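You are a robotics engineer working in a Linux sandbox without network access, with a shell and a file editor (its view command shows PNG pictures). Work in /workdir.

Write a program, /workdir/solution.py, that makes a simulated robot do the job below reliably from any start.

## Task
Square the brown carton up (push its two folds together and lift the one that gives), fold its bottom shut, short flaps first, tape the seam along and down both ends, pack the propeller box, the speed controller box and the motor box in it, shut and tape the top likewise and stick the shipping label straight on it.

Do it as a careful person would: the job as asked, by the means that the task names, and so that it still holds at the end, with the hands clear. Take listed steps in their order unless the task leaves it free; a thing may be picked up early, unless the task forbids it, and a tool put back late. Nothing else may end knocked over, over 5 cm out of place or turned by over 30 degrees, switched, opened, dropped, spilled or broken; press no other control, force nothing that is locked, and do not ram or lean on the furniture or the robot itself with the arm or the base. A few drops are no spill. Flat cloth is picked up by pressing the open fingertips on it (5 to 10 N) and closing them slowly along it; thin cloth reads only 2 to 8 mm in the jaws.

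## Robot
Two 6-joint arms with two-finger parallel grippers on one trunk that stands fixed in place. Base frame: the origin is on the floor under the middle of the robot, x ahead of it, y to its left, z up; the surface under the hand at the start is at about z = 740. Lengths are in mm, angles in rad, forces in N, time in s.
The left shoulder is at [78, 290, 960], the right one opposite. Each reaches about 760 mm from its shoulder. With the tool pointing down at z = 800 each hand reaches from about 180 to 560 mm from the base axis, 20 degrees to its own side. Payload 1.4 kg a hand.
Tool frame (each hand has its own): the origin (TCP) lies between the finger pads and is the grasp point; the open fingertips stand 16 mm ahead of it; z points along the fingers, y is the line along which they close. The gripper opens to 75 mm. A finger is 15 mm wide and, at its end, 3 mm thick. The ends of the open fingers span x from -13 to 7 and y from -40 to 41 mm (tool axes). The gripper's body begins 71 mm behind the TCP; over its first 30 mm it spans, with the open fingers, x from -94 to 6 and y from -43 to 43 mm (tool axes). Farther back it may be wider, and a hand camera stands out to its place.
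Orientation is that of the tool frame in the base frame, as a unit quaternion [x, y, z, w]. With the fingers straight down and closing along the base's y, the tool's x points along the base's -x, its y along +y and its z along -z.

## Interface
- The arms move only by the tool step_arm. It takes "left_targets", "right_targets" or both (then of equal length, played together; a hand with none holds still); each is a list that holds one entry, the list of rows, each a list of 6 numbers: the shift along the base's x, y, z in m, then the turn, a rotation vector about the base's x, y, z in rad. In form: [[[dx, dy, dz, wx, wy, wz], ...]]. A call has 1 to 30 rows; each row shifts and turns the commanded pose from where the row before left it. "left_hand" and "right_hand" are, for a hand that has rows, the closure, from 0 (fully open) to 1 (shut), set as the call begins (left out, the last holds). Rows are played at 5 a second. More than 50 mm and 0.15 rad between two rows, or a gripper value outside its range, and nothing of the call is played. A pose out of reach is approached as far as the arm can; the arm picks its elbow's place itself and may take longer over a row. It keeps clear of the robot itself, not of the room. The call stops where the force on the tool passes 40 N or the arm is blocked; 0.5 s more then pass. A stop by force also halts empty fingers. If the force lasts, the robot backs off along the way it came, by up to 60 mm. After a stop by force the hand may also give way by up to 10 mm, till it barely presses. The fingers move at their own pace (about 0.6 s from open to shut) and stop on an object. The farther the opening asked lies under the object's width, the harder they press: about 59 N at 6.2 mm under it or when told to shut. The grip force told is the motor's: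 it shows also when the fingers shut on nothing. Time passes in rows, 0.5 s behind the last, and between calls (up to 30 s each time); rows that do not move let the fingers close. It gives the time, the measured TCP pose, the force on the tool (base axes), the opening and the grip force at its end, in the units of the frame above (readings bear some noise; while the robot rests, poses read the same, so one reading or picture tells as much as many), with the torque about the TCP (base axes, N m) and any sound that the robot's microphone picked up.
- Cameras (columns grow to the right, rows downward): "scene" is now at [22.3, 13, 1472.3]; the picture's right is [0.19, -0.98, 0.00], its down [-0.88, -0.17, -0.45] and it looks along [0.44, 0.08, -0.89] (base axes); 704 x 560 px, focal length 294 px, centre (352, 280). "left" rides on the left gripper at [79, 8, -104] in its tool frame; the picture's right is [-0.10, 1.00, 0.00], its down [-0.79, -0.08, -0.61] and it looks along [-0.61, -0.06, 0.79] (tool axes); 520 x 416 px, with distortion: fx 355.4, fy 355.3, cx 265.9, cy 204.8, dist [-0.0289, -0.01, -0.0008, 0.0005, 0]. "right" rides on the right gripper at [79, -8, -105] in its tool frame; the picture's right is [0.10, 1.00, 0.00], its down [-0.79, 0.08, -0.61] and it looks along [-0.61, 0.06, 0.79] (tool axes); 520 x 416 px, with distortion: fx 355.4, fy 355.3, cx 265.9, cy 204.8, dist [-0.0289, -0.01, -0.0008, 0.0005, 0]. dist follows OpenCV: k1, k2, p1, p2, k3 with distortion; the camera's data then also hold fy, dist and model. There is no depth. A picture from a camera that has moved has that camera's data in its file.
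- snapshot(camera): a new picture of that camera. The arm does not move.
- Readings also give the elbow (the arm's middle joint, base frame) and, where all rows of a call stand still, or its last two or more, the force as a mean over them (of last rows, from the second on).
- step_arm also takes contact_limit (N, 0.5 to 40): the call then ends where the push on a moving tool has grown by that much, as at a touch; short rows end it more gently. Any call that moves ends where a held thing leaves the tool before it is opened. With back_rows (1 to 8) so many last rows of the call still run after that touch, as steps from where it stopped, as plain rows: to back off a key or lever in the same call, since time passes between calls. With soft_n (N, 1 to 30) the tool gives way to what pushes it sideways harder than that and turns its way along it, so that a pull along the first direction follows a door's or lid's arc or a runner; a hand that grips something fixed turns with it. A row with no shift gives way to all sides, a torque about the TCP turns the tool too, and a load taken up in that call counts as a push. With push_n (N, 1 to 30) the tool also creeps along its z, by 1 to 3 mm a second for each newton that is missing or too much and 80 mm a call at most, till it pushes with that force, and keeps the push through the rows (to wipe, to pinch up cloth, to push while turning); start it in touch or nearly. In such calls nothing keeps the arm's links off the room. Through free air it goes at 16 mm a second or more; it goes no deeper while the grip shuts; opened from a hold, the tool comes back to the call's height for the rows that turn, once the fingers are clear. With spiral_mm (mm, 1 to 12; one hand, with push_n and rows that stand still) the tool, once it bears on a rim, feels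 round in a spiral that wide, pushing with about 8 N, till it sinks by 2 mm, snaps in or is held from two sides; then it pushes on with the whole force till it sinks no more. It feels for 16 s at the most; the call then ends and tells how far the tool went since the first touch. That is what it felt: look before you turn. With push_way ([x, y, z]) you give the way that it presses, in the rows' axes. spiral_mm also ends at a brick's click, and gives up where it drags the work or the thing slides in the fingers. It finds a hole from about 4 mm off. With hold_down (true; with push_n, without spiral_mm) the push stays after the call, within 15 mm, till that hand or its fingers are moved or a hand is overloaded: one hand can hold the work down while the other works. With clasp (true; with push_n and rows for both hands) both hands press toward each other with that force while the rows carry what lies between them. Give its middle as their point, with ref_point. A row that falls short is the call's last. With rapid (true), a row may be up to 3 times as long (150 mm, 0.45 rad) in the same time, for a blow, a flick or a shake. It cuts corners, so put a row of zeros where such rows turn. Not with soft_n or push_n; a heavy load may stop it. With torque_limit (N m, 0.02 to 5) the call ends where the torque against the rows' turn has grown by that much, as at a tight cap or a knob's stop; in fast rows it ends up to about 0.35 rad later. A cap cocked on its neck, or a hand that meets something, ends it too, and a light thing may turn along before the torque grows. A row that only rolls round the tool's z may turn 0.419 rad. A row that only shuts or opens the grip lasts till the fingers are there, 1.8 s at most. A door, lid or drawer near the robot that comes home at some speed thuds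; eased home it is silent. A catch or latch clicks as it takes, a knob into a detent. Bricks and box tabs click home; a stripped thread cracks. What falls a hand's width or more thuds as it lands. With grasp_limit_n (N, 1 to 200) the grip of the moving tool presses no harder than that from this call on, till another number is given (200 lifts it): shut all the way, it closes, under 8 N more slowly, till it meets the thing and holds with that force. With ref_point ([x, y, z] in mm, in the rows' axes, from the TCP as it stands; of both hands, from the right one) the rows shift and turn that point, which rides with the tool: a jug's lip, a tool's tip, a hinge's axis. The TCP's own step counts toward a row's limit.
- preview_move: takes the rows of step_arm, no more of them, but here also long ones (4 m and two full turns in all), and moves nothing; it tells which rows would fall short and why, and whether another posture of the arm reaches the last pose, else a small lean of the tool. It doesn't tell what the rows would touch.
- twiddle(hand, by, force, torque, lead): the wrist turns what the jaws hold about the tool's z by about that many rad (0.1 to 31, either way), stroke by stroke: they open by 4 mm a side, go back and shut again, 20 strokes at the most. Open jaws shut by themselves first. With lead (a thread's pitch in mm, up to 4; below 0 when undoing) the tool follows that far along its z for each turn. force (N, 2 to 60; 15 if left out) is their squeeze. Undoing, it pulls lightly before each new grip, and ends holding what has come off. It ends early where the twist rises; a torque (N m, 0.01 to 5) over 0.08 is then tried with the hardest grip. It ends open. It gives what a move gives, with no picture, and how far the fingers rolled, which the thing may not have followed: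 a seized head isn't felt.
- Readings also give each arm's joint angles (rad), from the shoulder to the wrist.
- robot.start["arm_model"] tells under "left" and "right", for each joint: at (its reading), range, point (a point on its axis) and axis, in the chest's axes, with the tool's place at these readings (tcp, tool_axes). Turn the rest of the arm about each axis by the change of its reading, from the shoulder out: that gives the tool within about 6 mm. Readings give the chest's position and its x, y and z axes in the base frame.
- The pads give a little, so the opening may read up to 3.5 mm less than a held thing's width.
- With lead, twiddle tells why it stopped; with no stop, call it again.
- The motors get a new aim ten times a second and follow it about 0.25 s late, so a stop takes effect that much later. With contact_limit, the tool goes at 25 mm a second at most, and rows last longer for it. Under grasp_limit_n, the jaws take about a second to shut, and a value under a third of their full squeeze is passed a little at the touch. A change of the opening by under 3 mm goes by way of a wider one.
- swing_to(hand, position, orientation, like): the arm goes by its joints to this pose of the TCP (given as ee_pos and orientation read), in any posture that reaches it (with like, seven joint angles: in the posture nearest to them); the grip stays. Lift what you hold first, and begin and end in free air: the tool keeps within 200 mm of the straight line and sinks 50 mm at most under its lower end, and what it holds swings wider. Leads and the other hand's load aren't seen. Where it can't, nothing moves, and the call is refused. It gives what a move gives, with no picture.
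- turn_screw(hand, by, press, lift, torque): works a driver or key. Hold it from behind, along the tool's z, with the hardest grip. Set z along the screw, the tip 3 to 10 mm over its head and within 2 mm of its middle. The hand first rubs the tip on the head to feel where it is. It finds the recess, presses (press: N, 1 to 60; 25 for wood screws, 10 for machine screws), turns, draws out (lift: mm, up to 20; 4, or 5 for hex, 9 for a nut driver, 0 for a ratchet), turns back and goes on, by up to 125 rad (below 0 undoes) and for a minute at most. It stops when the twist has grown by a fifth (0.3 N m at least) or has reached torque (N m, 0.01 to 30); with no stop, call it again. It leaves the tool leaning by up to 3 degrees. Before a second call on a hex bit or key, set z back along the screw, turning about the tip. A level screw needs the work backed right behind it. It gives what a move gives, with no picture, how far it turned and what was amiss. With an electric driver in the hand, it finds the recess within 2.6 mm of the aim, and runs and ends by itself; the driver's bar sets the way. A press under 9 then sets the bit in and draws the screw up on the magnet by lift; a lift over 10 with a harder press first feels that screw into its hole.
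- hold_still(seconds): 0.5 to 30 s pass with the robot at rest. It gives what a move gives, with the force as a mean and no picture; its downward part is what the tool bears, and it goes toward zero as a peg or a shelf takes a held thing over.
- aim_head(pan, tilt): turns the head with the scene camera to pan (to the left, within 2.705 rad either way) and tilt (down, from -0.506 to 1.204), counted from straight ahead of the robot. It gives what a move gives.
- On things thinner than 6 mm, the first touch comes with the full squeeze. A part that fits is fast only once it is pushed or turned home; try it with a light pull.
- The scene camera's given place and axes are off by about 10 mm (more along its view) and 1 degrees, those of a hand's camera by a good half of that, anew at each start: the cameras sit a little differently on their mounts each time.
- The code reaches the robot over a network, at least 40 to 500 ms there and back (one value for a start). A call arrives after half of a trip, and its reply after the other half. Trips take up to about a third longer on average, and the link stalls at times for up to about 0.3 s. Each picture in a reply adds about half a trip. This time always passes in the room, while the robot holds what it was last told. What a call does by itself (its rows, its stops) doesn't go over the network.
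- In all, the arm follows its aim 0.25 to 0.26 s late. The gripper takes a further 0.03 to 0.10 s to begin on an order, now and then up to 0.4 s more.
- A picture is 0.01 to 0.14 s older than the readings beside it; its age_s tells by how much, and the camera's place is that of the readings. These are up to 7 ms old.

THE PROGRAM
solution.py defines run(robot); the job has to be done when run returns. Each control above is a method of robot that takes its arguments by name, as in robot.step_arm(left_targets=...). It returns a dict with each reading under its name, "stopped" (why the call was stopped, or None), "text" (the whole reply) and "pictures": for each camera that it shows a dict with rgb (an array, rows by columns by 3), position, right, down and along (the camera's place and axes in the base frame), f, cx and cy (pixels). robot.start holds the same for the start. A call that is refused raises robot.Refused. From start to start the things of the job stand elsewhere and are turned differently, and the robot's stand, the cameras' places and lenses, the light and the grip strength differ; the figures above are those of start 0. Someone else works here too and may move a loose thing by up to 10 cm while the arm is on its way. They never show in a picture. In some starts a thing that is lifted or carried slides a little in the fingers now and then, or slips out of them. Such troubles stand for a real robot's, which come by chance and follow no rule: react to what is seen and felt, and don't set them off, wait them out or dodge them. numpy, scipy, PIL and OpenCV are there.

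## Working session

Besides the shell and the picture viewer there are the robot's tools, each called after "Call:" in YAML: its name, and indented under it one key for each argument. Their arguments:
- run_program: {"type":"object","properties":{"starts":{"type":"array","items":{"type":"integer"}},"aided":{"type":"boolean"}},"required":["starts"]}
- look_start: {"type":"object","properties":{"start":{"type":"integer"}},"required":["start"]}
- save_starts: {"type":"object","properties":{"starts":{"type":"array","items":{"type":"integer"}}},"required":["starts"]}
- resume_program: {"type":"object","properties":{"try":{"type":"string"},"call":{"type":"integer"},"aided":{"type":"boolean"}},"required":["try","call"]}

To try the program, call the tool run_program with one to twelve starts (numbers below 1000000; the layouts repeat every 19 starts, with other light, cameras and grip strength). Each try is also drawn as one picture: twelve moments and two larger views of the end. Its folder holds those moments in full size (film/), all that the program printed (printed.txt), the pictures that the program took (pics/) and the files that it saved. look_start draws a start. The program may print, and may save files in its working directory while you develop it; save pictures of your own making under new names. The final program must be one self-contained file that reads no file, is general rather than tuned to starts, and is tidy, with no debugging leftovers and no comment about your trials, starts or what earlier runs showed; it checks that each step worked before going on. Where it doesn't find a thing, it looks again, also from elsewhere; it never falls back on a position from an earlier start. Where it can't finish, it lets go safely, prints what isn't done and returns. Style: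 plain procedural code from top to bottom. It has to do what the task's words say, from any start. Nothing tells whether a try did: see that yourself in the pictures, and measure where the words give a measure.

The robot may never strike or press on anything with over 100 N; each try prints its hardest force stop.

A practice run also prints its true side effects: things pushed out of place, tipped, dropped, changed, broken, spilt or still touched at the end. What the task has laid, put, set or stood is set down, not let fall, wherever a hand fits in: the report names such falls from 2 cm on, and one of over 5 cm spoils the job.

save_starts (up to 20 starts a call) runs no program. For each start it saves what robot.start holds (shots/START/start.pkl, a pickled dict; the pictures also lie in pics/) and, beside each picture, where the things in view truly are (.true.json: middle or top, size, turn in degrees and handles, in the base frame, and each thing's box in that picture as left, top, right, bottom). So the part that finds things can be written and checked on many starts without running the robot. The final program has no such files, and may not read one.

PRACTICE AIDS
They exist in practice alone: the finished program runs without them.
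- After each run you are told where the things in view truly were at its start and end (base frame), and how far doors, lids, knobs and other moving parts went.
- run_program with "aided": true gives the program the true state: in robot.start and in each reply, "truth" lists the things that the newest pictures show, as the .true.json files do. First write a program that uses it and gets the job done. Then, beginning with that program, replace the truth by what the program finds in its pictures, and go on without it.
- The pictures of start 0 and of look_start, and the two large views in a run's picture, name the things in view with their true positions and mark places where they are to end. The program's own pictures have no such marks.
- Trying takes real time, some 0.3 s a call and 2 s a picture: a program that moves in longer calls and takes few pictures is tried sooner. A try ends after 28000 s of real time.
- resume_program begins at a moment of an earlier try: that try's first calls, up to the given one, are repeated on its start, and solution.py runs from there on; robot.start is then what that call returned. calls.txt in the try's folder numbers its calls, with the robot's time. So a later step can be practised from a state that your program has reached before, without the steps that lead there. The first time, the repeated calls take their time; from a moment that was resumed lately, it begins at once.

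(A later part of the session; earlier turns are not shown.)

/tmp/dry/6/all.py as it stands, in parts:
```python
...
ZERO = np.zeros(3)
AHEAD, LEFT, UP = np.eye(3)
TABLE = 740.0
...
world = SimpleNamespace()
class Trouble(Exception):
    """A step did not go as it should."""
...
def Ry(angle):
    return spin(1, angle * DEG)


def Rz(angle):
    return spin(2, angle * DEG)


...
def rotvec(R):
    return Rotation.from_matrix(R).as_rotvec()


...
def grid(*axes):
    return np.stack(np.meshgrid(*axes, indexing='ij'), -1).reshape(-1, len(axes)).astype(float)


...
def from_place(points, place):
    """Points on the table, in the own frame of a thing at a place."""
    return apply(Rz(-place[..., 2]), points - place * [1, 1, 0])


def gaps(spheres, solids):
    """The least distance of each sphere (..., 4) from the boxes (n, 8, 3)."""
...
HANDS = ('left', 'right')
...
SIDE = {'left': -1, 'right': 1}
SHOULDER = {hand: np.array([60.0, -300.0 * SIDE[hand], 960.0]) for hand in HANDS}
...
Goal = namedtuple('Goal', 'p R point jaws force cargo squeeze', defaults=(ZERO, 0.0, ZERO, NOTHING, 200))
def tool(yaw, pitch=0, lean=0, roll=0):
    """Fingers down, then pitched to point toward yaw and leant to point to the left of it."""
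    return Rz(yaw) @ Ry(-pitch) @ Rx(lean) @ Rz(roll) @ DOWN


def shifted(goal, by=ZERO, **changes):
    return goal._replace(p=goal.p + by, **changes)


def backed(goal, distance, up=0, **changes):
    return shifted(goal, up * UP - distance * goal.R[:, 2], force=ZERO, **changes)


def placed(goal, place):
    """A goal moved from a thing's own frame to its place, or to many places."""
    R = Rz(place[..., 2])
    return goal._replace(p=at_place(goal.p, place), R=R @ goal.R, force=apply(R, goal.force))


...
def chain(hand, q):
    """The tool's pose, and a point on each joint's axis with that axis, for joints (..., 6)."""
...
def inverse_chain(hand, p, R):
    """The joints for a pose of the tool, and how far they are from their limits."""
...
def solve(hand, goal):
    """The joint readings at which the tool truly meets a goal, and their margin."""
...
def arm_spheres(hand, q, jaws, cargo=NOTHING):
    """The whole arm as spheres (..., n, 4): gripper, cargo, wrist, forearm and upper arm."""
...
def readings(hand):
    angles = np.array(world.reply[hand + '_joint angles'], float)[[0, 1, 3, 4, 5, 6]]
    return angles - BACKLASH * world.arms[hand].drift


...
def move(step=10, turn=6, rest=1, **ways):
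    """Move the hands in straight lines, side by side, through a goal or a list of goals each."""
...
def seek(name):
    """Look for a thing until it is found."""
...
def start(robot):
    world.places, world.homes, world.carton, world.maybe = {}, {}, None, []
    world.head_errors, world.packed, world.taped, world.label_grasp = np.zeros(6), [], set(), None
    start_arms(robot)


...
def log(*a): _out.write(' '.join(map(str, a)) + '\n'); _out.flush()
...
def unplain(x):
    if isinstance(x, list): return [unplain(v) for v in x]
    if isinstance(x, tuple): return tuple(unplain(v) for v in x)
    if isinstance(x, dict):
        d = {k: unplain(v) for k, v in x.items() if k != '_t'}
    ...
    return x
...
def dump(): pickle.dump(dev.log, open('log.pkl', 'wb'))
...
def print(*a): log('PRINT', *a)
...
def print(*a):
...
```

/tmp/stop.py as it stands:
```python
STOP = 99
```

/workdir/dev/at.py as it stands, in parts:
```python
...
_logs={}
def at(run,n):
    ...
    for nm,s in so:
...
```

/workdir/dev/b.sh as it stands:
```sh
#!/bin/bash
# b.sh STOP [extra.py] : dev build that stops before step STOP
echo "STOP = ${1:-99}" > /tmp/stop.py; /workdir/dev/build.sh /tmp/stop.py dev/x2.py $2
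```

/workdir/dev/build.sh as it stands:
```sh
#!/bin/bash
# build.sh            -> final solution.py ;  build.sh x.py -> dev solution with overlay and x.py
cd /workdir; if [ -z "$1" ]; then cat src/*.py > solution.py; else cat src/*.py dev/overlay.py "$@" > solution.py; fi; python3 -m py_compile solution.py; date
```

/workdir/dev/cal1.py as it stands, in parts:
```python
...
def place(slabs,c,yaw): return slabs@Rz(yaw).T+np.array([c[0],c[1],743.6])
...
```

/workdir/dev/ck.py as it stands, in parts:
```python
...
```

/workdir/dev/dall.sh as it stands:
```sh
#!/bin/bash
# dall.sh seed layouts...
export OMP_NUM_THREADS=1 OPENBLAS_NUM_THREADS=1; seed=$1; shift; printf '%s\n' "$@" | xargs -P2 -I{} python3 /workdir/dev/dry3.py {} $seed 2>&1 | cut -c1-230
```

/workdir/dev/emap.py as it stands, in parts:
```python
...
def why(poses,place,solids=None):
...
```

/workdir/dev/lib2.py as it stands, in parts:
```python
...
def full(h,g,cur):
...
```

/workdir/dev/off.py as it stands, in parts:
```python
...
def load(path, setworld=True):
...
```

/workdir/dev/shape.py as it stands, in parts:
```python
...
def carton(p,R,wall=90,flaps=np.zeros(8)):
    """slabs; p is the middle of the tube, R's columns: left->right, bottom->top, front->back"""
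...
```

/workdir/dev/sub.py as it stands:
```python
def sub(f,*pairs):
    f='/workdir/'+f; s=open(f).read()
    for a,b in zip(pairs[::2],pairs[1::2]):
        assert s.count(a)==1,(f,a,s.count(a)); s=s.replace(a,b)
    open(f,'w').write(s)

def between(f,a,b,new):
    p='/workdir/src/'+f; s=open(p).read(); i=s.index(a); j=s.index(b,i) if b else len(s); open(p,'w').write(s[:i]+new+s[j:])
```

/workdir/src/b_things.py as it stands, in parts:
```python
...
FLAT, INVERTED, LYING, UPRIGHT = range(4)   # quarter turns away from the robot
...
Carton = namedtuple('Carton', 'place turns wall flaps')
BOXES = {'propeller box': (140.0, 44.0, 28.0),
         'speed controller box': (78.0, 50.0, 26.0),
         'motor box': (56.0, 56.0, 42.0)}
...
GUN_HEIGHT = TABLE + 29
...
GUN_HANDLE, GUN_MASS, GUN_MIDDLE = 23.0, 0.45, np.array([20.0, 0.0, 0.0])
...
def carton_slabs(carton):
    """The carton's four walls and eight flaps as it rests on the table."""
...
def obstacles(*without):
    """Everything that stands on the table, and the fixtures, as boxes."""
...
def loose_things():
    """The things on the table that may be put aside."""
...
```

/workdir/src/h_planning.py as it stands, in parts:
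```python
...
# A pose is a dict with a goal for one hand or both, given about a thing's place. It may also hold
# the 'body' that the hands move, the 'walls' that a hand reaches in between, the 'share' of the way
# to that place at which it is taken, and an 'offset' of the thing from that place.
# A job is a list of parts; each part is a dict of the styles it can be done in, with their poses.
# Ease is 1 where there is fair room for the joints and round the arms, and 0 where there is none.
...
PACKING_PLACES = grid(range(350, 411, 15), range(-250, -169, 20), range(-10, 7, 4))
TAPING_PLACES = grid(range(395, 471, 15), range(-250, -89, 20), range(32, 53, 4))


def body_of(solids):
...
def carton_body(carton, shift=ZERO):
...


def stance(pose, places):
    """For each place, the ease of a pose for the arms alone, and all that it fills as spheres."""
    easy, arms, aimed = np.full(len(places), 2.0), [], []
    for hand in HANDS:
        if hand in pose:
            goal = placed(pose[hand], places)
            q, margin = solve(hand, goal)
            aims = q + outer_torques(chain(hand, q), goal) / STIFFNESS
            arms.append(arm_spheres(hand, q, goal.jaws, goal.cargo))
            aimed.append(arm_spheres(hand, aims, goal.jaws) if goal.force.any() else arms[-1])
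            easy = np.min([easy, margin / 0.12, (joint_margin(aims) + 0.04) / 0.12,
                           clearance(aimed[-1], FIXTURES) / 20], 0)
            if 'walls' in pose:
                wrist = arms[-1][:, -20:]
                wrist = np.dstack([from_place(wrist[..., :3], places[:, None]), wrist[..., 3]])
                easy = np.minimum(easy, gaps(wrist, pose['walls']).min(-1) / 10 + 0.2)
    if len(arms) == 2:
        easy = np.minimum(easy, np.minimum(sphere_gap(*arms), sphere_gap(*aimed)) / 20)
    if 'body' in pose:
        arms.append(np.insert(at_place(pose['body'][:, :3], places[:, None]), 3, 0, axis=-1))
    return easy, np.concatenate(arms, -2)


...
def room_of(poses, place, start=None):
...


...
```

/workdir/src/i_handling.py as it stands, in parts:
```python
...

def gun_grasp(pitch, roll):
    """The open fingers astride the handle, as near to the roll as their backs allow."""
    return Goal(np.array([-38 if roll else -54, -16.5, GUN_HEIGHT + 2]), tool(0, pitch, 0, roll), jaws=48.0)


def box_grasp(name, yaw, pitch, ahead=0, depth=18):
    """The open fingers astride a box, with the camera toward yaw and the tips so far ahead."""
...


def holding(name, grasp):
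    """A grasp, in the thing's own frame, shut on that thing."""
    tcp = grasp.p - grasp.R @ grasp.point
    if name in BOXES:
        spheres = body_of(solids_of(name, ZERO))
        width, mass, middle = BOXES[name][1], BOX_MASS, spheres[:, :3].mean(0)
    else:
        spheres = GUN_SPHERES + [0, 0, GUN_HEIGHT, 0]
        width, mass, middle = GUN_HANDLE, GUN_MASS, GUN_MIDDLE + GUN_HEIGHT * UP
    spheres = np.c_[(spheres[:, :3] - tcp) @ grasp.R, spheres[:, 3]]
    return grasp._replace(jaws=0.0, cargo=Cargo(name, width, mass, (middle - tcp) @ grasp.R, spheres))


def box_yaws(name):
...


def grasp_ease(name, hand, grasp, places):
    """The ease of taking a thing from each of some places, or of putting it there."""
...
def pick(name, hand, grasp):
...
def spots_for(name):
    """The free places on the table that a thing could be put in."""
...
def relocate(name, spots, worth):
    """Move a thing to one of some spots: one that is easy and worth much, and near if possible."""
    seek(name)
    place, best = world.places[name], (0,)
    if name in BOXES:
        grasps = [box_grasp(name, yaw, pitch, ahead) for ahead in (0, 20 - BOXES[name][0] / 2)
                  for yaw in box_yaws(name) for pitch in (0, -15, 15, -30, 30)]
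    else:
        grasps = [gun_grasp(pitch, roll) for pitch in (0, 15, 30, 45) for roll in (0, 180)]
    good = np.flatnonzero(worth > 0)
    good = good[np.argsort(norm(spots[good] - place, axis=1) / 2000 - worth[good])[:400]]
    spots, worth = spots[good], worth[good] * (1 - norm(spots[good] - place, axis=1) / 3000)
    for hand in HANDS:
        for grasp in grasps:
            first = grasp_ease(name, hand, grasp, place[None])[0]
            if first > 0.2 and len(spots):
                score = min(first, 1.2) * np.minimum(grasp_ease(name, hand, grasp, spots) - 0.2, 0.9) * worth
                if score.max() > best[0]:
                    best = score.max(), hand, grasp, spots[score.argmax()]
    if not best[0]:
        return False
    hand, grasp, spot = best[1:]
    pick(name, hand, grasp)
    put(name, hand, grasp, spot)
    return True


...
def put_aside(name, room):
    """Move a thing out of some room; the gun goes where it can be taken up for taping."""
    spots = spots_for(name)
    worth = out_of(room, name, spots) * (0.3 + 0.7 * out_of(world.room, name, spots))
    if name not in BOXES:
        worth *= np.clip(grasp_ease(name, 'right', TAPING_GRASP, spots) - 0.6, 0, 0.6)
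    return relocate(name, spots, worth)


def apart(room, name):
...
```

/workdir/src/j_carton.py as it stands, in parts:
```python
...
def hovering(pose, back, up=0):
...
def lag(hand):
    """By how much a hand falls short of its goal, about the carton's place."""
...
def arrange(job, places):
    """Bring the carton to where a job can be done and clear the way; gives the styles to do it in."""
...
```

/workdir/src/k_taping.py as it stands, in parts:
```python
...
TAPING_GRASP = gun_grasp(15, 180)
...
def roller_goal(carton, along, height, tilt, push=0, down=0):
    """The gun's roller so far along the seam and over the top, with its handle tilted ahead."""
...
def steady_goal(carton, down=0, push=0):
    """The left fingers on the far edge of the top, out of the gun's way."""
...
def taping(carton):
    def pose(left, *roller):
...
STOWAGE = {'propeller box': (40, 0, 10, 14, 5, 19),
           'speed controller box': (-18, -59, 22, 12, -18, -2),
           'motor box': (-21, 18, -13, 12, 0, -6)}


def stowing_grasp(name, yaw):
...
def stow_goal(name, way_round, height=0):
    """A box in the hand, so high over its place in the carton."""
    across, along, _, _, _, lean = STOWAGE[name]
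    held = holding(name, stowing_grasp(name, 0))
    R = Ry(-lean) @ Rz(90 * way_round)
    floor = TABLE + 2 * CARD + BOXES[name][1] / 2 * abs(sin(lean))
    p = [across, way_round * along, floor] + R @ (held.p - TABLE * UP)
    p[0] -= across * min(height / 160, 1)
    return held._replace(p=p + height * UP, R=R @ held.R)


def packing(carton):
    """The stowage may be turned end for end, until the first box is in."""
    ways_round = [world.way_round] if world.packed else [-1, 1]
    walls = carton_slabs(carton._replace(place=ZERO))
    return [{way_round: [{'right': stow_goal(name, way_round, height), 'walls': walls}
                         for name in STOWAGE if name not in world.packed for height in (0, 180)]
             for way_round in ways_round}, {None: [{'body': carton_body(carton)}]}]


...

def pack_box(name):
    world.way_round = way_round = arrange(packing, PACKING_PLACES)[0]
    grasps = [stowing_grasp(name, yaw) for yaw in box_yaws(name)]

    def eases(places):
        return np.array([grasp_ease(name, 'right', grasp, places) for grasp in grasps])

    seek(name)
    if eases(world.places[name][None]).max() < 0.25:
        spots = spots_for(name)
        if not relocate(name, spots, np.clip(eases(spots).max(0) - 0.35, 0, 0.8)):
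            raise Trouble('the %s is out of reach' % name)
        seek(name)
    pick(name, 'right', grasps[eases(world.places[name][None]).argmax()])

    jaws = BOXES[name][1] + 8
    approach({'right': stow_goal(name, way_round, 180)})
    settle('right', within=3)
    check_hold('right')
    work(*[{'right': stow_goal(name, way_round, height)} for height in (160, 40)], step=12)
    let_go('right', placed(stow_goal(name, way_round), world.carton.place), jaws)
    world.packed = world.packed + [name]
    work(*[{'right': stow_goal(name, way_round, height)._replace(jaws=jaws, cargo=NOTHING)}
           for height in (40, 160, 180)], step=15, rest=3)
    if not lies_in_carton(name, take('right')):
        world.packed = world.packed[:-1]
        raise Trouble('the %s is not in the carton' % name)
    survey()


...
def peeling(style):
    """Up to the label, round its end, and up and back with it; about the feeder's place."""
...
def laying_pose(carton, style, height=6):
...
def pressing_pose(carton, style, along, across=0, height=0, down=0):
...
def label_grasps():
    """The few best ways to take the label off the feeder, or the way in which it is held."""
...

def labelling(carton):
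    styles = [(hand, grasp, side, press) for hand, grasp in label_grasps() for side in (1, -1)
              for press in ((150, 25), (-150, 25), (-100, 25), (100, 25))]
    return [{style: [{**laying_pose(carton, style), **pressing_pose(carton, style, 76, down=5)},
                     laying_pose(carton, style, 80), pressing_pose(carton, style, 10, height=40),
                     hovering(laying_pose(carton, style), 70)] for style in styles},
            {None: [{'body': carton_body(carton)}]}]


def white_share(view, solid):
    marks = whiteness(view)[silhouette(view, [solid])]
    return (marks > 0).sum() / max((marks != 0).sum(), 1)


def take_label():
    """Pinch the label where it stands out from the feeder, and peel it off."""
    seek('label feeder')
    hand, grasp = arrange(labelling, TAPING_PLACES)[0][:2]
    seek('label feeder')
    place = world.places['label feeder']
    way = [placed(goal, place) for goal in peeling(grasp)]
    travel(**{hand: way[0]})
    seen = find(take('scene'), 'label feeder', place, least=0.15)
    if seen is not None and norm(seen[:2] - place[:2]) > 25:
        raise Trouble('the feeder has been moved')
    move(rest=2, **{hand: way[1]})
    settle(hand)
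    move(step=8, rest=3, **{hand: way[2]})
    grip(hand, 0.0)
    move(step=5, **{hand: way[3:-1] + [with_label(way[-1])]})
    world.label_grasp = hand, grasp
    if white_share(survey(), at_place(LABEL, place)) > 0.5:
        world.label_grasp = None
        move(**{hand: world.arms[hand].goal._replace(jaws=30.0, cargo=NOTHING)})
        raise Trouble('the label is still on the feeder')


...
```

```bash
cd /workdir && cat > /tmp/ed2.py <<'E'
exec(open('/workdir/dev/sub.py').read())
sub('src/i_handling.py', """def gun_grasp(pitch, roll):
    \"\"\"The open fingers astride the handle, as near to the roll as their backs allow.\"\"\"
    return Goal(np.array([-38 if roll else -54, -16.5, GUN_HEIGHT + 2]), tool(0, pitch, 0, roll), jaws=48.0)
""", """def gun_grasp(pitch, roll, lean=0):
    \"\"\"The open fingers astride the handle, as near to the roll as their backs allow.\"\"\"
    return Goal(np.array([-38 if roll else -54, -16.5, GUN_HEIGHT + 2]), tool(0, pitch, lean, roll), jaws=48.0)
""", """        width, mass, middle = GUN_HANDLE, GUN_MASS, GUN_MIDDLE + GUN_HEIGHT * UP
""", """        width, mass, middle = GUN_HANDLE + 11 * abs(grasp.R[2, 1]), GUN_MASS, GUN_MIDDLE + GUN_HEIGHT * UP
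""", """        grasps = [gun_grasp(pitch, roll) for pitch in (0, 15, 30, 45) for roll in (0, 180)]
""", """        grasps = [gun_grasp(pitch, roll, lean) for lean in (0, -18, 18)
                  for pitch, roll in ((0, 0), (15, 0), (30, 0), (45, 0), (0, 180), (15, 180))]
""", """                score = min(first, 1.2) * np.minimum(grasp_ease(name, hand, grasp, spots) - 0.2, 0.9) * worth
""", """                score = min(first, 1.2) * np.minimum(grasp_ease(name, hand, grasp, spots) - 0.2, 0.9) * worth
                score /= 1 + 100 * abs(grasp.R[2, 1])   # a leaning hand is the last resort
""", """    \"\"\"Move a thing out of some room; the gun goes where it can be taken up for taping.\"\"\"
""", """    \"\"\"Move a thing out of some room; the gun best goes where it is easily taken up for taping.\"\"\"
""", """        worth *= np.clip(grasp_ease(name, 'right', TAPING_GRASP, spots) - 0.6, 0, 0.6)
""", """        stretch = norm((placed(TAPING_GRASP, spots).p - SHOULDER['right'])[:, :2], axis=1)
        worth *= np.interp(stretch, (480, 550), (1, 0.5))
        worth *= np.clip(grasp_ease(name, 'right', TAPING_GRASP, spots) - 0.55, 0.04, 0.6)
""")
sub('src/k_taping.py', """    R = Ry(-lean) @ Rz(90 * way_round)
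""", """    lean = np.interp(height, (110, 180), (lean, max(lean, 10)))
    R = Ry(-lean) @ Rz(90 * way_round)
""", "for name in STOWAGE if name not in world.packed for height in (0, 180)]", "for name in STOWAGE if name not in world.packed for height in (0, 110, 180)]",
"""def pack_box(name):
    world.way_round = way_round = arrange(packing, PACKING_PLACES)[0]
    grasps = [stowing_grasp(name, yaw) for yaw in box_yaws(name)]

    def eases(places):
        return np.array([grasp_ease(name, 'right', grasp, places) for grasp in grasps])

    seek(name)
    if eases(world.places[name][None]).max() < 0.25:
        spots = spots_for(name)
        if not relocate(name, spots, np.clip(eases(spots).max(0) - 0.35, 0, 0.8)):
            raise Trouble('the %s is out of reach' % name)
        seek(name)
    pick(name, 'right', grasps[eases(world.places[name][None]).argmax()])
""", """def stowing_ease(name, places):
    \"\"\"The ease of taking a box from some places as it has to be held for stowing, by grasp and place.\"\"\"
    return np.array([grasp_ease(name, 'right', stowing_grasp(name, yaw), places) for yaw in box_yaws(name)])


def take_for_stowing(name):
    \"\"\"Pick a box up with the right hand; if need be, first lay it out for that between the arms.\"\"\"
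    for tries in range(5):
        seek(name)
        easy = stowing_ease(name, world.places[name][None])[:, 0]
        if easy.max() > (0.25 if tries else 0.5):
            return pick(name, 'right', stowing_grasp(name, box_yaws(name)[easy.argmax()]))
        spots = spots_for(name)
        if not relocate(name, spots, np.clip(stowing_ease(name, spots).max(0) - 0.35, 0, 0.8)):
            if easy.max() < 0.25 and not any(put_aside(other, BETWEEN_ARMS) for other in loose_things()
                                             if other != name and apart(BETWEEN_ARMS, other) < 0):
                break
    raise Trouble('the %s is out of reach' % name)


def pack_box(name):
    world.way_round = way_round = arrange(packing, PACKING_PLACES)[0]
    take_for_stowing(name)
""", "for height in (160, 40)], step=12)", "for height in (160, 110, 40)], step=12)",
"for height in (40, 160, 180)], step=15", "for height in (40, 110, 160, 180)], step=15",
"""           'motor box': (-21, 18, -13, 12, 0, -6)}
""", """           'motor box': (-21, 18, -13, 12, 0, -6)}
BETWEEN_ARMS = grid((280, 340), (40, 110), [TABLE], [65])
""",
"""def labelling(carton):
    styles = [(hand, grasp, side, press) for hand, grasp in label_grasps() for side in (1, -1)
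              for press in ((150, 25), (-150, 25), (-100, 25), (100, 25))]
    return [{style: [{**laying_pose(carton, style), **pressing_pose(carton, style, 76, down=5)},
                     laying_pose(carton, style, 80), pressing_pose(carton, style, 10, height=40),
                     hovering(laying_pose(carton, style), 70)] for style in styles},
            {None: [{'body': carton_body(carton)}]}]
""", """def labelling(carton):
    styles = {}
    for hand, grasp in label_grasps():
        at_feeder = room_of([{hand: goal} for goal in peeling(grasp)[:4]], world.places['label feeder'])
        standing = {'body': carton_body(carton), 'walls': carton_slabs(carton._replace(place=ZERO))[:4],
                    'clear of': at_feeder + 500 * bool(world.label_grasp) * np.r_[UP, 0]}
        for side in (1, -1):
            for press in ((150, 25), (-150, 25), (-100, 25), (100, 25)):
                style = hand, grasp, side, press
                styles[style] = [{**laying_pose(carton, style), **pressing_pose(carton, style, 76, down=5)},
                                 laying_pose(carton, style, 80), pressing_pose(carton, style, 10, height=40),
                                 hovering(laying_pose(carton, style), 70), standing]
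    return [styles]
""", "hand, grasp = arrange(labelling, TAPING_PLACES)[0][:2]", "hand, grasp = arrange(labelling, LABELLING_PLACES)[0][:2]",
"""    move(step=8, rest=3, **{hand: way[2]})
""", """    move(step=8, rest=3, **{hand: way[2]})
    if norm(lag(hand)) > 10:
        raise Trouble('the fingers do not get to the label')
""")
sub('src/h_planning.py', """TAPING_PLACES = grid(range(395, 471, 15), range(-250, -89, 20), range(32, 53, 4))
""", """TAPING_PLACES = grid(range(395, 471, 15), range(-250, -89, 20), range(32, 53, 4))
LABELLING_PLACES = grid(range(370, 471, 20), range(-290, -89, 25), range(4, 53, 8))
""", """            if 'walls' in pose:
                wrist = arms[-1][:, -20:]
                wrist = np.dstack([from_place(wrist[..., :3], places[:, None]), wrist[..., 3]])
                easy = np.minimum(easy, gaps(wrist, pose['walls']).min(-1) / 10 + 0.2)
""", """    if 'walls' in pose:
        outside = arms[0][:, -20:] if arms else pose['clear of'] + np.zeros((len(places), 1, 4))
        outside = np.dstack([from_place(outside[..., :3], places[:, None]), outside[..., 3]])
        easy = np.minimum(easy, gaps(outside, pose['walls']).min(-1) / 10 + 0.2)
""", """# the 'body' that the hands move, the 'walls' that a hand reaches in between, the 'share' of the way
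# to that place at which it is taken, and an 'offset' of the thing from that place.
""", """# the 'body' that the hands move, its 'walls' that have to stay clear of the wrist or 'clear of' some
# room, the 'share' of the way to that place at which it is taken, and an 'offset' from that place.
""")
E
python3 /tmp/ed2.py && grep -n "clear of\|at_feeder" src/*.py | head
```

```text
src/d_motion.py:144:    """Joints from start to end that keep clear of the boxes and of the other arm's spheres."""
src/h_planning.py:6:# the 'body' that the hands move, its 'walls' that have to stay clear of the wrist or 'clear of' some
src/h_planning.py:44:        outside = arms[0][:, -20:] if arms else pose['clear of'] + np.zeros((len(places), 1, 4))
src/k_taping.py:321:        at_feeder = room_of([{hand: goal} for goal in peeling(grasp)[:4]], world.places['label feeder'])
src/k_taping.py:323:                    'clear of': at_feeder + 500 * bool(world.label_grasp) * np.r_[UP, 0]}
```

```bash
cd /workdir && cat > /tmp/ed3.py <<'E'
exec(open('/workdir/dev/sub.py').read())
between('k_taping.py','def labelling(carton):','def white_share', """def labelling(carton):
    grasps = label_grasps()
    styles = [(hand, grasp, side, press) for hand, grasp in grasps for side in (1, -1)
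              for press in ((150, 25), (-150, 25), (-100, 25), (100, 25))]
    at_feeder = room_of([{hand: goal} for hand, grasp in grasps for goal in peeling(grasp)[:3]],
                        world.places['label feeder'])
    return [{style: [{**laying_pose(carton, style), **pressing_pose(carton, style, 76, down=5)},
                     laying_pose(carton, style, 80), pressing_pose(carton, style, 10, height=40),
                     hovering(laying_pose(carton, style), 70)] for style in styles},
            {None: [{'body': carton_body(carton), 'walls': carton_slabs(carton._replace(place=ZERO)),
                     'clear of': at_feeder + [0, 0, 0, 10]}]}]


""")
E
python3 /tmp/ed3.py; (time timeout 570 dev/dall.sh 1 9 13 4 7 10 16 0 6) 2>&1 | tail -14
```

```text
9 OK cpu 128 sim 1151 calls 375 views 56 carries 10 picks 9 ['arms -18', 'arms 4', 'arms 6', 'arms 7', 'l-label feeder -3', 'l-label feeder -9']
13 OK cpu 133 sim 1212 calls 398 views 62 carries 10 picks 11 ['arms -11', 'arms 10', 'arms 4', 'arms 6', 'arms 7', 'l-label feeder -11']
7 OK cpu 115 sim 1222 calls 401 views 62 carries 9 picks 12 ['arms 3', 'arms 5', 'arms 6', 'arms 8', 'l-label feeder -10', 'l-label feeder -4']
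4 OK cpu 134 sim 1231 calls 401 views 63 carries 9 picks 12 ['arms -14', 'arms 10', 'arms 4', 'arms 6', 'arms 7', 'arms 9']
10 OK cpu 131 sim 1194 calls 388 views 58 carries 10 picks 10 ['arms 3', 'arms 5', 'arms 6', 'arms 8', 'arms 9', 'l-label feeder -10']
16 OK cpu 136 sim 1225 calls 397 views 60 carries 11 picks 10 ['arms 10', 'arms 3', 'arms 5', 'arms 7', 'arms 9', 'l-label feeder -11']
0 OK cpu 137 sim 1141 calls 370 views 57 carries 8 picks 10 ['arms -24', 'arms -4', 'arms 10', 'arms 4', 'arms 6', 'arms 7']
6 FAIL pack the boxes: Trouble('the propeller box is out of reach') cpu 121 sim 565 calls 188 views 21 carries 8 picks 2 ['arms 3', 'arms 7', 'l-fix -0', 'l-fix 1', 'l-fix 3']

real	8m42.438s
user	16m46.862s
sys	0m16.525s
```

```bash
cd /workdir && for s in 9 0 4 6; do echo == $s; grep -B1 "HIT" /tmp/dry/$s/out.txt | grep -v "^--" | cut -c1-70 | sed 's/ e \[.*//' | awk '/HIT/{print prev " :: " $0} {prev=$0}' | sed 's/  */ /g' | head -20; done; grep -v " e \[\|near" /tmp/dry/6/out.txt | tail -32 | cut -c1-140
```

```text
== 9
 near r carton -6 29 :: HIT arms 4
 near r carton -7 29 :: HIT r-fix 1 arms 7
 near r carton -2 29 :: HIT r-fix 4
 near r carton -3 29 :: HIT r-fix 5
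 near r carton -7 29 :: HIT arms 6
 321 966 play r [346. 12. 891.] :: HIT arms -18
 322 969 play l [449. -13. 893.] :: HIT arms -18
 323 974 play l [ 329. 324. 1000.] :: HIT arms 6
 342 1036 play l [467. 28. 817.] :: HIT l-label feeder -3
 344 1045 play l [426. 9. 922.] :: HIT l-label feeder -9
== 0
 near r carton -6 29 :: HIT arms 4
 near r carton -7 29 :: HIT r-fix 1 arms 7
 near r carton -2 29 :: HIT r-fix 4
 near r carton -3 29 :: HIT r-fix 5
 near r carton -8 29 :: HIT arms 6
 near r carton -8 28 :: HIT arms 10
 324 978 play r [358. 11. 891.] :: HIT arms -24
 325 981 play l [461. -17. 893.] :: HIT arms -24
 326 986 play l [ 329. 324. 1000.] :: HIT arms -4
 337 1024 play l [434. 150. 817.] :: HIT l-label feeder -6
 339 1032 play l [389. 150. 922.] :: HIT l-label feeder -11
== 4
 near r carton -6 29 :: HIT arms 4
 near r carton -7 29 :: HIT r-fix 1 arms 7
 near r carton -2 29 :: HIT r-fix 4
 near r carton -3 29 :: HIT r-fix 5
 near r carton -7 29 :: HIT arms 6
 near r carton -8 29 :: HIT arms 10
 347 1048 play r [343. -9. 891.] :: HIT arms -14
 348 1051 play l [446. -37. 893.] :: HIT arms -14
 349 1056 play l [ 329. 324. 1000.] :: HIT arms 9
 368 1117 play l [445. 30. 817.] :: HIT l-label feeder -4
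 370 1125 play l [401. 17. 922.] :: HIT l-label feeder -10
== 6
 14 36 play r [ 491. -319. 746.] :: HIT l-fix -0
 15 38 play r [ 491. -319. 740.] :: HIT l-fix 1
 16 40 play r [ 484. -312. 740.] :: HIT l-fix 3
 near r carton -6 29 :: HIT arms 3
 near r carton -6 29 :: HIT arms 7
      ease max 1.25 at [ 390. -130.   -8.], n>0.7: 101 of 320
      ease max 1.25 at [ 375. -130.   -8.], n>0.7: 111 of 172
 166    SEEN T1 [ 435.8 -161.5  -15.8] wall 88 flaps [90 86 90 86  0  0  0  0] q 0
      ease max 1.25 at [ 435.8 -161.5  -15.8], n>0.7: 1 of 1
      << arrange [(22, 58, 50), (22, 46, 50), None]
 166  >> carry turning 1
      ease max 1.25 at [ 450. -205.  -14.], n>0.7: 49 of 320
      ease max 1.25 at [ 390. -155.   -8.], n>0.7: 111 of 151
 177    SEEN T2 [ 438.5 -202.3  -21. ] wall 88 flaps [90 86 90 86  0  0  0  0] q 0
      ease max 0.83 at [ 335. -230.   -6.], n>0.7: 16 of 315
      ease max 1.20 at [ 425. -150.  -10.], n>0.7: 80 of 225
 177  >> carry <lambda> 1
      ease max 0.83 at [ 335. -230.   -6.], n>0.7: 16 of 315
      ease max 1.20 at [ 425. -150.  -10.], n>0.7: 80 of 225
 188    SEEN T3 [ 365.  -168.2   -1.3] wall 88 flaps [90 86 90 86  0  0  0  0] q 0
STEP 8 pack the boxes
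 188  >> arrange packing
      ease max 0.68 at [ 365.  -168.2   -1.3], n>0.7: 0 of 1
      ease max 0.83 at [ 350. -230.  -10.], n>0.7: 11 of 125
      ease max 1.25 at [ 350. -250.  -10.], n>0.7: 125 of 125
      << arrange [-1, None]
 188  >> relocate propeller box
      << relocate False
Traceback (most recent call last):
  File "/workdir/dev/dry3.py", line 51, in <module>
    try: step()
         ~~~~^^
  File "all", line 2119, in pack
  File "all", line 2097, in pack_box
  File "all", line 2092, in take_for_stowing
Trouble: the propeller box is out of reach
```

View /tmp/dry/6/map.png

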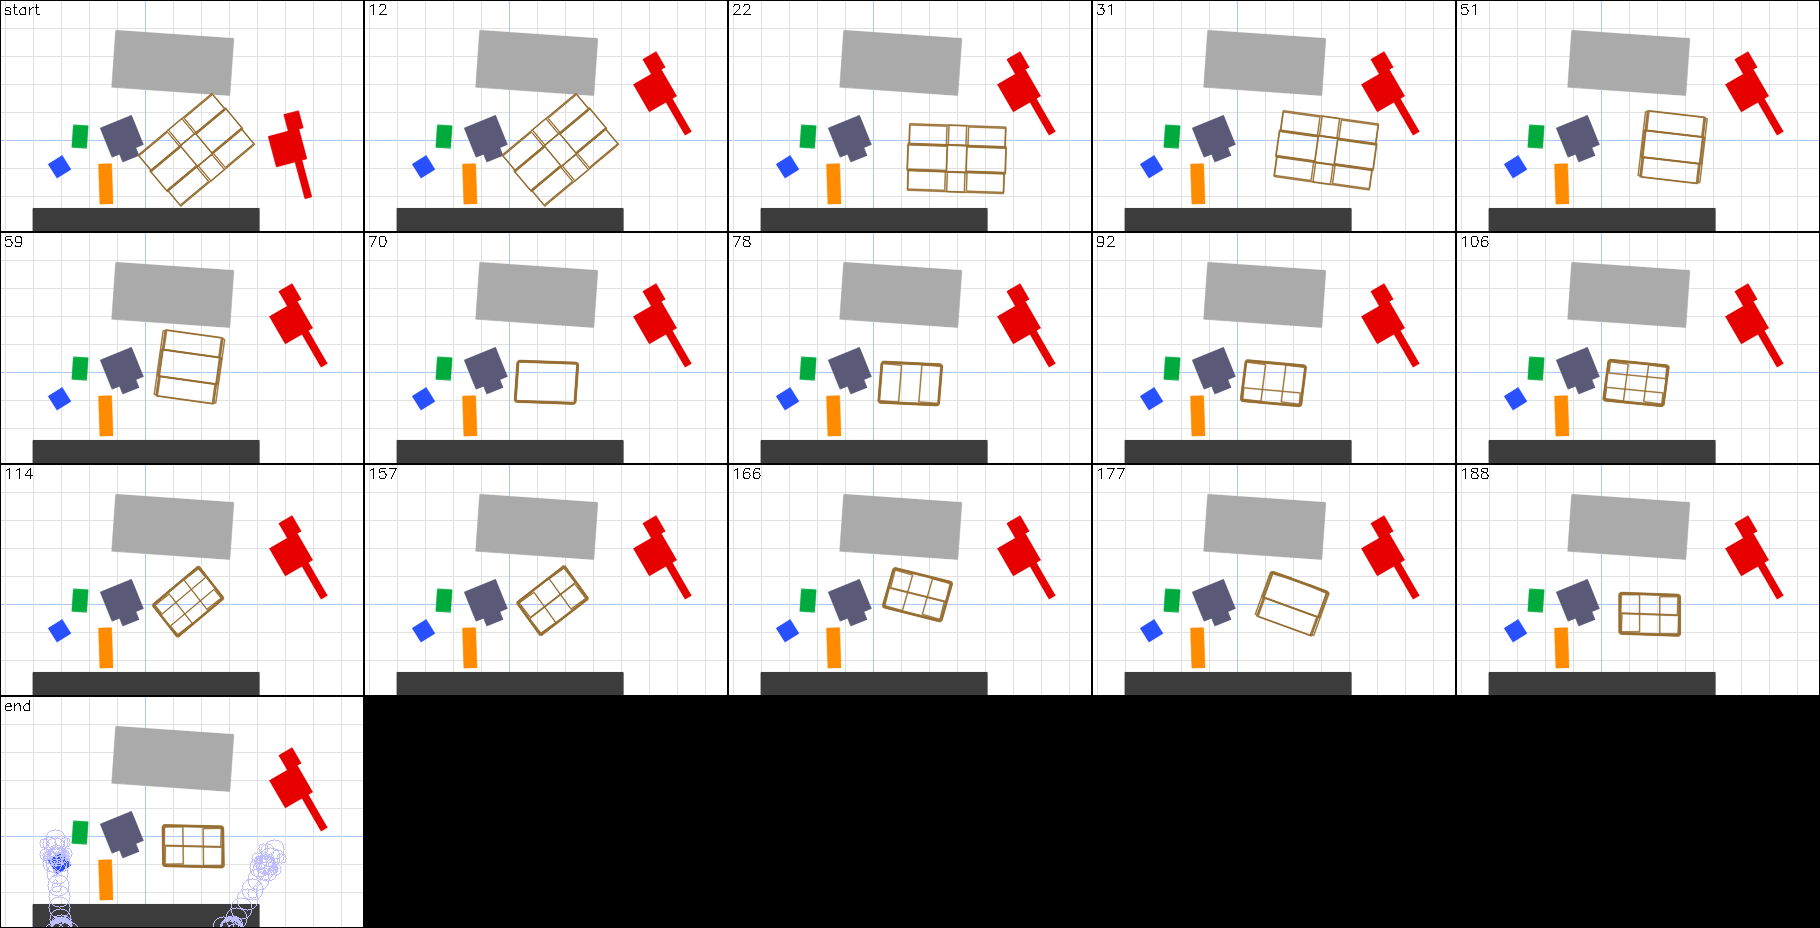

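```bash
cd /workdir && cat > /tmp/t3.py <<'E'
exec(open('/workdir/dev/at.py').read()); exec(open('/workdir/dev/top.py').read())
vars(world).update(vars(unplain(pickle.load(open('/tmp/dry/6/world.pkl','rb')))))
name='propeller box'; print(world.places, world.front)
for y in (0,180):
    g=stowing_grasp(name,y); print(y, grasp_ease(name,'right',g,world.places[name][None])); why([{'right':x} for x in (g,backed(g,75),shifted(g,60*UP))],world.places[name],obstacles(name))
for cp in ([365,-168,-1],[350,-230,-6],[365,-250,-6]):
  world.carton=world.carton._replace(place=np.array(cp,float))
  spots=spots_for(name); e=stowing_ease(name,spots).max(0); good=spots[e>.35]
  G=[(yaw,pitch,ahead) for ahead in (0, 20 - BOXES[name][0] / 2) for yaw in box_yaws(name) for pitch in (0, -15, 15, -30, 30)]
  print(cp,len(good),[tuple(g.astype(int).tolist()) for g in good[good[:,1]>-100]][:20])
  for h in HANDS:
    for k in G:
      g=box_grasp(name,*k); f=grasp_ease(name,h,g,world.places[name][None])[0]
      if f>0: print('  ',h,k,'%.2f'%f,(grasp_ease(name,h,g,good)>.2).sum())
c=Carton(ZERO,UPRIGHT,90.,np.full(8,90.))
world.places={}; world.carton=None
for pl in ([425,-130,40],[440,-170,44]):
  for r in ((117,-45,32),(150,-30,45),(150,10,42),(150,50,40),(170,30,45)):
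    a=placed(roller_goal(c,*r),np.array(pl,float)); b=placed(steady_goal(c),np.array(pl,float))
    A=arm_spheres('right',solve('right',a)[0],22,a.cargo); B=arm_spheres('left',solve('left',b)[0],0)
    d=norm(A[:,None,:3]-B[None,:,:3],axis=-1)-A[:,None,3]-B[None,:,3]; print(pl,r,'%.0f'%d.min(),np.unravel_index(d.argmin(),d.shape),len(A))
E
python3 /tmp/t3.py
```

```text
{'propeller box': array([ 245.,  144., -178.]), 'speed controller box': array([414., 236.,  -4.]), 'motor box': array([ 306.,  309., -148.]), 'label feeder': array([413.,  86.,  22.]), 'leaflet': array([576.7, -88.3,  -4. ]), 'tape gun': array([ 550., -545.,   30.])} 190
0 [-1.]
0 r m0.16 J4 0.36 aimJ4 0.36 gap -20(#21) aimfix -20 self 189
1 r m0.06 J4 0.08 aimJ4 0.08 gap 41(#21) aimfix 41 self 159
2 r m0.10 J4 0.17 aimJ4 0.17 gap 26(#21) aimfix 26 self 171
180 [-0.7]
0 r m0.15 J6 0.15 aimJ6 0.15 gap -15(#12) aimfix -15 self 206
1 r m0.16 J6 0.16 aimJ6 0.16 gap -9(#12) aimfix -9 self 194
2 r m0.15 J6 0.15 aimJ6 0.15 gap -10(#12) aimfix -10 self 196
[365, -168, -1] 48 [(245, -25, -120), (245, -25, -100), (245, -25, 60), (245, -25, 80), (245, 0, -120), (245, 0, -100), (245, 0, 60), (245, 0, 80), (245, 25, -120), (245, 25, -100), (245, 25, -60), (245, 25, 60), (245, 25, 80), (245, 25, 120), (245, 50, -100), (245, 50, 80), (245, 75, -120), (245, 75, -100), (245, 75, 60), (245, 75, 80)]
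   left (0, 0, -50.0) 0.05 7
   left (0, -15, -50.0) 0.16 9
[350, -230, -6] 142 [(245, -75, -120), (245, -75, -100), (245, -75, 60), (245, -75, 80), (245, -50, -120), (245, -50, -100), (245, -50, 60), (245, -50, 80), (245, -25, -120), (245, -25, -100), (245, -25, -60), (245, -25, 60), (245, -25, 80), (245, -25, 120), (245, 0, -120), (245, 0, -100), (245, 0, -60), (245, 0, 60), (245, 0, 80), (245, 0, 120)]
   left (0, 0, -50.0) 0.05 18
   left (0, -15, -50.0) 0.16 26
[365, -250, -6] 186 [(245, -75, -120), (245, -75, -100), (245, -75, 60), (245, -75, 80), (245, -50, -120), (245, -50, -100), (245, -50, -60), (245, -50, 60), (245, -50, 80), (245, -50, 120), (245, -25, -120), (245, -25, -100), (245, -25, -60), (245, -25, 60), (245, -25, 80), (245, -25, 120), (245, 0, -120), (245, 0, -100), (245, 0, -60), (245, 0, 60)]
   left (0, 0, -50.0) 0.05 37
   left (0, -15, -50.0) 0.16 44
[425, -130, 40] (117, -45, 32) 12 (np.int64(24), np.int64(12)) 57
[425, -130, 40] (150, -30, 45) 41 (np.int64(23), np.int64(12)) 57
[425, -130, 40] (150, 10, 42) 30 (np.int64(23), np.int64(12)) 57
[425, -130, 40] (150, 50, 40) 16 (np.int64(32), np.int64(34)) 57
[425, -130, 40] (170, 30, 45) 20 (np.int64(32), np.int64(34)) 57
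[440, -170, 44] (117, -45, 32) 8 (np.int64(24), np.int64(12)) 57
[440, -170, 44] (150, -30, 45) 38 (np.int64(23), np.int64(12)) 57
[440, -170, 44] (150, 10, 42) 28 (np.int64(23), np.int64(12)) 57
[440, -170, 44] (150, 50, 40) 34 (np.int64(22), np.int64(12)) 57
[440, -170, 44] (170, 30, 45) 36 (np.int64(32), np.int64(34)) 57
```

```bash
cd /workdir && grep -h -B1 -A1 "robot's body" runs/05*/out.txt | cut -c1-200 | head -12; cat > dev/p1.py <<'E'
def run(robot):
    start(robot); res=[]
    for hand, ys in (('left',(150,300,0)),('right',(0,-150,-300,-420))):
        p0,R0=chain(hand,readings(hand))[:2]
        for y in ys:
            for z in (755,800,850):
                for nm,R in (('cam in',tool(0,0)),('body in',tool(0,0,0,180)),('cam in p20',tool(0,20)),('side',tool(0,0,0,90*SIDE[hand])),('side2',tool(0,0,0,-90*SIDE[hand])),('lean',tool(0,15,35*SIDE[hand])),('lean30',tool(0,40,50*SIDE[hand]))):
                    P=np.array([[x,y,z] for x in range(380,205,-6)],float)[:29]
                    q,m=inverse_chain(hand,P,np.broadcast_to(R,(len(P),3,3)))
                    if m[0]<0.05: continue
                    rows=[np.r_[(P[0]-p0)/1000,rotvec(R@R0.T)].tolist()]+[[-.006,0,0,0,0,0]]*(len(P)-1)
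                    try: r=robot.preview_move(**{hand+'_targets':[rows]})
                    except robot.Refused as e: log('refused',e); continue
                    res.append((hand,y,z,nm,R,P,r['text']))
    pickle.dump(res,open('probe.pkl','wb'))
    for r in res[:6]: log(r[:4],r[-1])
E
dev/b.sh 99 dev/p1.py
```

```text
      ease max 1.25 at [ 395. -250.   32.], n>0.7: 58 of 162
      !! right hand : row 9 (row 9: the arm would meet the robot's body; short by 5.0 mm and 0.017 rad)
 586 1509 approach r [ 313. -299.  820.] e [19.6 -8.7  6.9] [-1.9  4.5 -2.9] F [-15.5 -15.5  26.9] w0
--
      ease max 1.25 at [ 395. -250.   32.], n>0.7: 58 of 162
      !! right hand : row 9 (row 9: the arm would meet the robot's body; short by 8.0 mm and 0.035 rad)
 596 1532 approach r [ 313. -299.  820.] e [20.4 -8.6 10.2] [-2.1  4.9 -2.9] F [-15.4 -16.8  28.4] w0
--
 419    FIND right speed controller box [ 276.4  189.2 -142.5] q 0.44 err [-15.6  14.2 178.5]
      !! right hand : row 7 (row 7: the arm would meet the robot's body; short by 7.0 mm and 0.0 rad)
 420 1127 pick r [261. 177. 754.] e [-3.9 -3.7 14. ] [-0.5 -0.1  0.4] F [ 1.3  1.4 -4.6] w70
--
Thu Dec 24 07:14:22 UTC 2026
```

Call:
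run_program:
  starts: [6]
  aided: true

```text
start 6: the program ran to its end; ended at 10 s after 120 calls; force stops 0; side effects: none; picture: runs/052_start6/film.png
truly, at the start (base frame, mm): brown carton middle [322.0, -126.0, 742.0], turned -50.0 degrees; propeller box middle [245.0, 144.0, 754.0], turned -178.0 degrees; brown carton inside top [290.0, -153.0, 813.0], turned -50.0 degrees; speed controller box middle [414.0, 236.0, 753.0], turned -4.0 degrees; motor box middle [306.0, 309.0, 761.0], turned -148.0 degrees; shipping label middle [383.0, 74.0, 815.0], turned -68.0 degrees; brown carton back wall middle [412.0, -233.0, 751.0], turned to 178.0 degrees (shut 90.0, open 0.0); brown carton left wall middle [299.0, -99.0, 748.0], turned to 2.0 degrees (shut 90.0, open 0.0); brown carton back bottom flap middle [347.0, -287.0, 751.0], turned to 0.0 degrees (shut 90.0, open 0.0); brown carton front bottom flap middle [258.0, -180.0, 742.0], turned to 0.0 degrees (shut 90.0, open 0.0); brown carton left bottom flap middle [238.0, -150.0, 748.0], turned to 0.0 degrees (shut 90.0, open 0.0); brown carton back top flap middle [476.0, -180.0, 751.0], turned to 0.0 degrees (shut 90.0, open 0.0); brown carton front top flap middle [386.0, -72.0, 742.0], turned to 0.0 degrees (shut 90.0, open 0.0); brown carton left top flap middle [361.0, -48.0, 748.0], turned to 0.0 degrees (shut 90.0, open 0.0); label feeder middle [413.0, 86.0, 777.0], turned -68.0 degrees; carton leaflet middle [673.0, -95.0, 873.0], turned -94.0 degrees
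truly, at the end (base frame, mm): brown carton middle [322.0, -126.0, 742.0], turned -50.0 degrees; propeller box middle [245.0, 144.0, 754.0], turned -178.0 degrees; brown carton inside top [290.0, -153.0, 813.0], turned -50.0 degrees; speed controller box middle [414.0, 236.0, 753.0], turned -4.0 degrees; motor box middle [306.0, 309.0, 761.0], turned -148.0 degrees; shipping label middle [383.0, 74.0, 815.0], turned -68.0 degrees; brown carton back wall middle [412.0, -233.0, 751.0], turned to 178.0 degrees (shut 90.0, open 0.0); brown carton left wall middle [299.0, -99.0, 748.0], turned to 2.0 degrees (shut 90.0, open 0.0); brown carton back bottom flap middle [347.0, -287.0, 751.0], turned to 0.0 degrees (shut 90.0, open 0.0); brown carton front bottom flap middle [258.0, -180.0, 742.0], turned to 0.0 degrees (shut 90.0, open 0.0); brown carton left bottom flap middle [238.0, -150.0, 748.0], turned to 0.0 degrees (shut 90.0, open 0.0); brown carton back top flap middle [476.0, -180.0, 751.0], turned to 0.0 degrees (shut 90.0, open 0.0); brown carton front top flap middle [386.0, -72.0, 742.0], turned to 0.0 degrees (shut 90.0, open 0.0); brown carton left top flap middle [361.0, -48.0, 748.0], turned to 0.0 degrees (shut 90.0, open 0.0); label feeder middle [413.0, 86.0, 777.0], turned -68.0 degrees; carton leaflet middle [673.0, -95.0, 873.0], turned -94.0 degrees
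truly, parts that move: brown carton back wall turns from 90 (shut) to 0 (open) degrees: 178 at the start, 178 to 178 on the way, 178 at the end; brown carton left wall turns from 90 (shut) to 0 (open) degrees: 2 at the start, 2 to 2 on the way, 2 at the end; brown carton back bottom flap turns from 90 (shut) to 0 (open) degrees: 0 at the start, 0 to 0 on the way, 0 at the end; brown carton front bottom flap turns from 90 (shut) to 0 (open) degrees: 0 at the start, 0 to 0 on the way, 0 at the end; brown carton left bottom flap turns from 90 (shut) to 0 (open) degrees: 0 at the start, 0 to 0 on the way, 0 at the end; brown carton back top flap turns from 90 (shut) to 0 (open) degrees: 0 at the start, 0 to 0 on the way, 0 at the end; brown carton front top flap turns from 90 (shut) to 0 (open) degrees: 0 at the start, 0 to 0 on the way, 0 at the end; brown carton left top flap turns from 90 (shut) to 0 (open) degrees: 0 at the start, 0 to 0 on the way, 0 at the end
```

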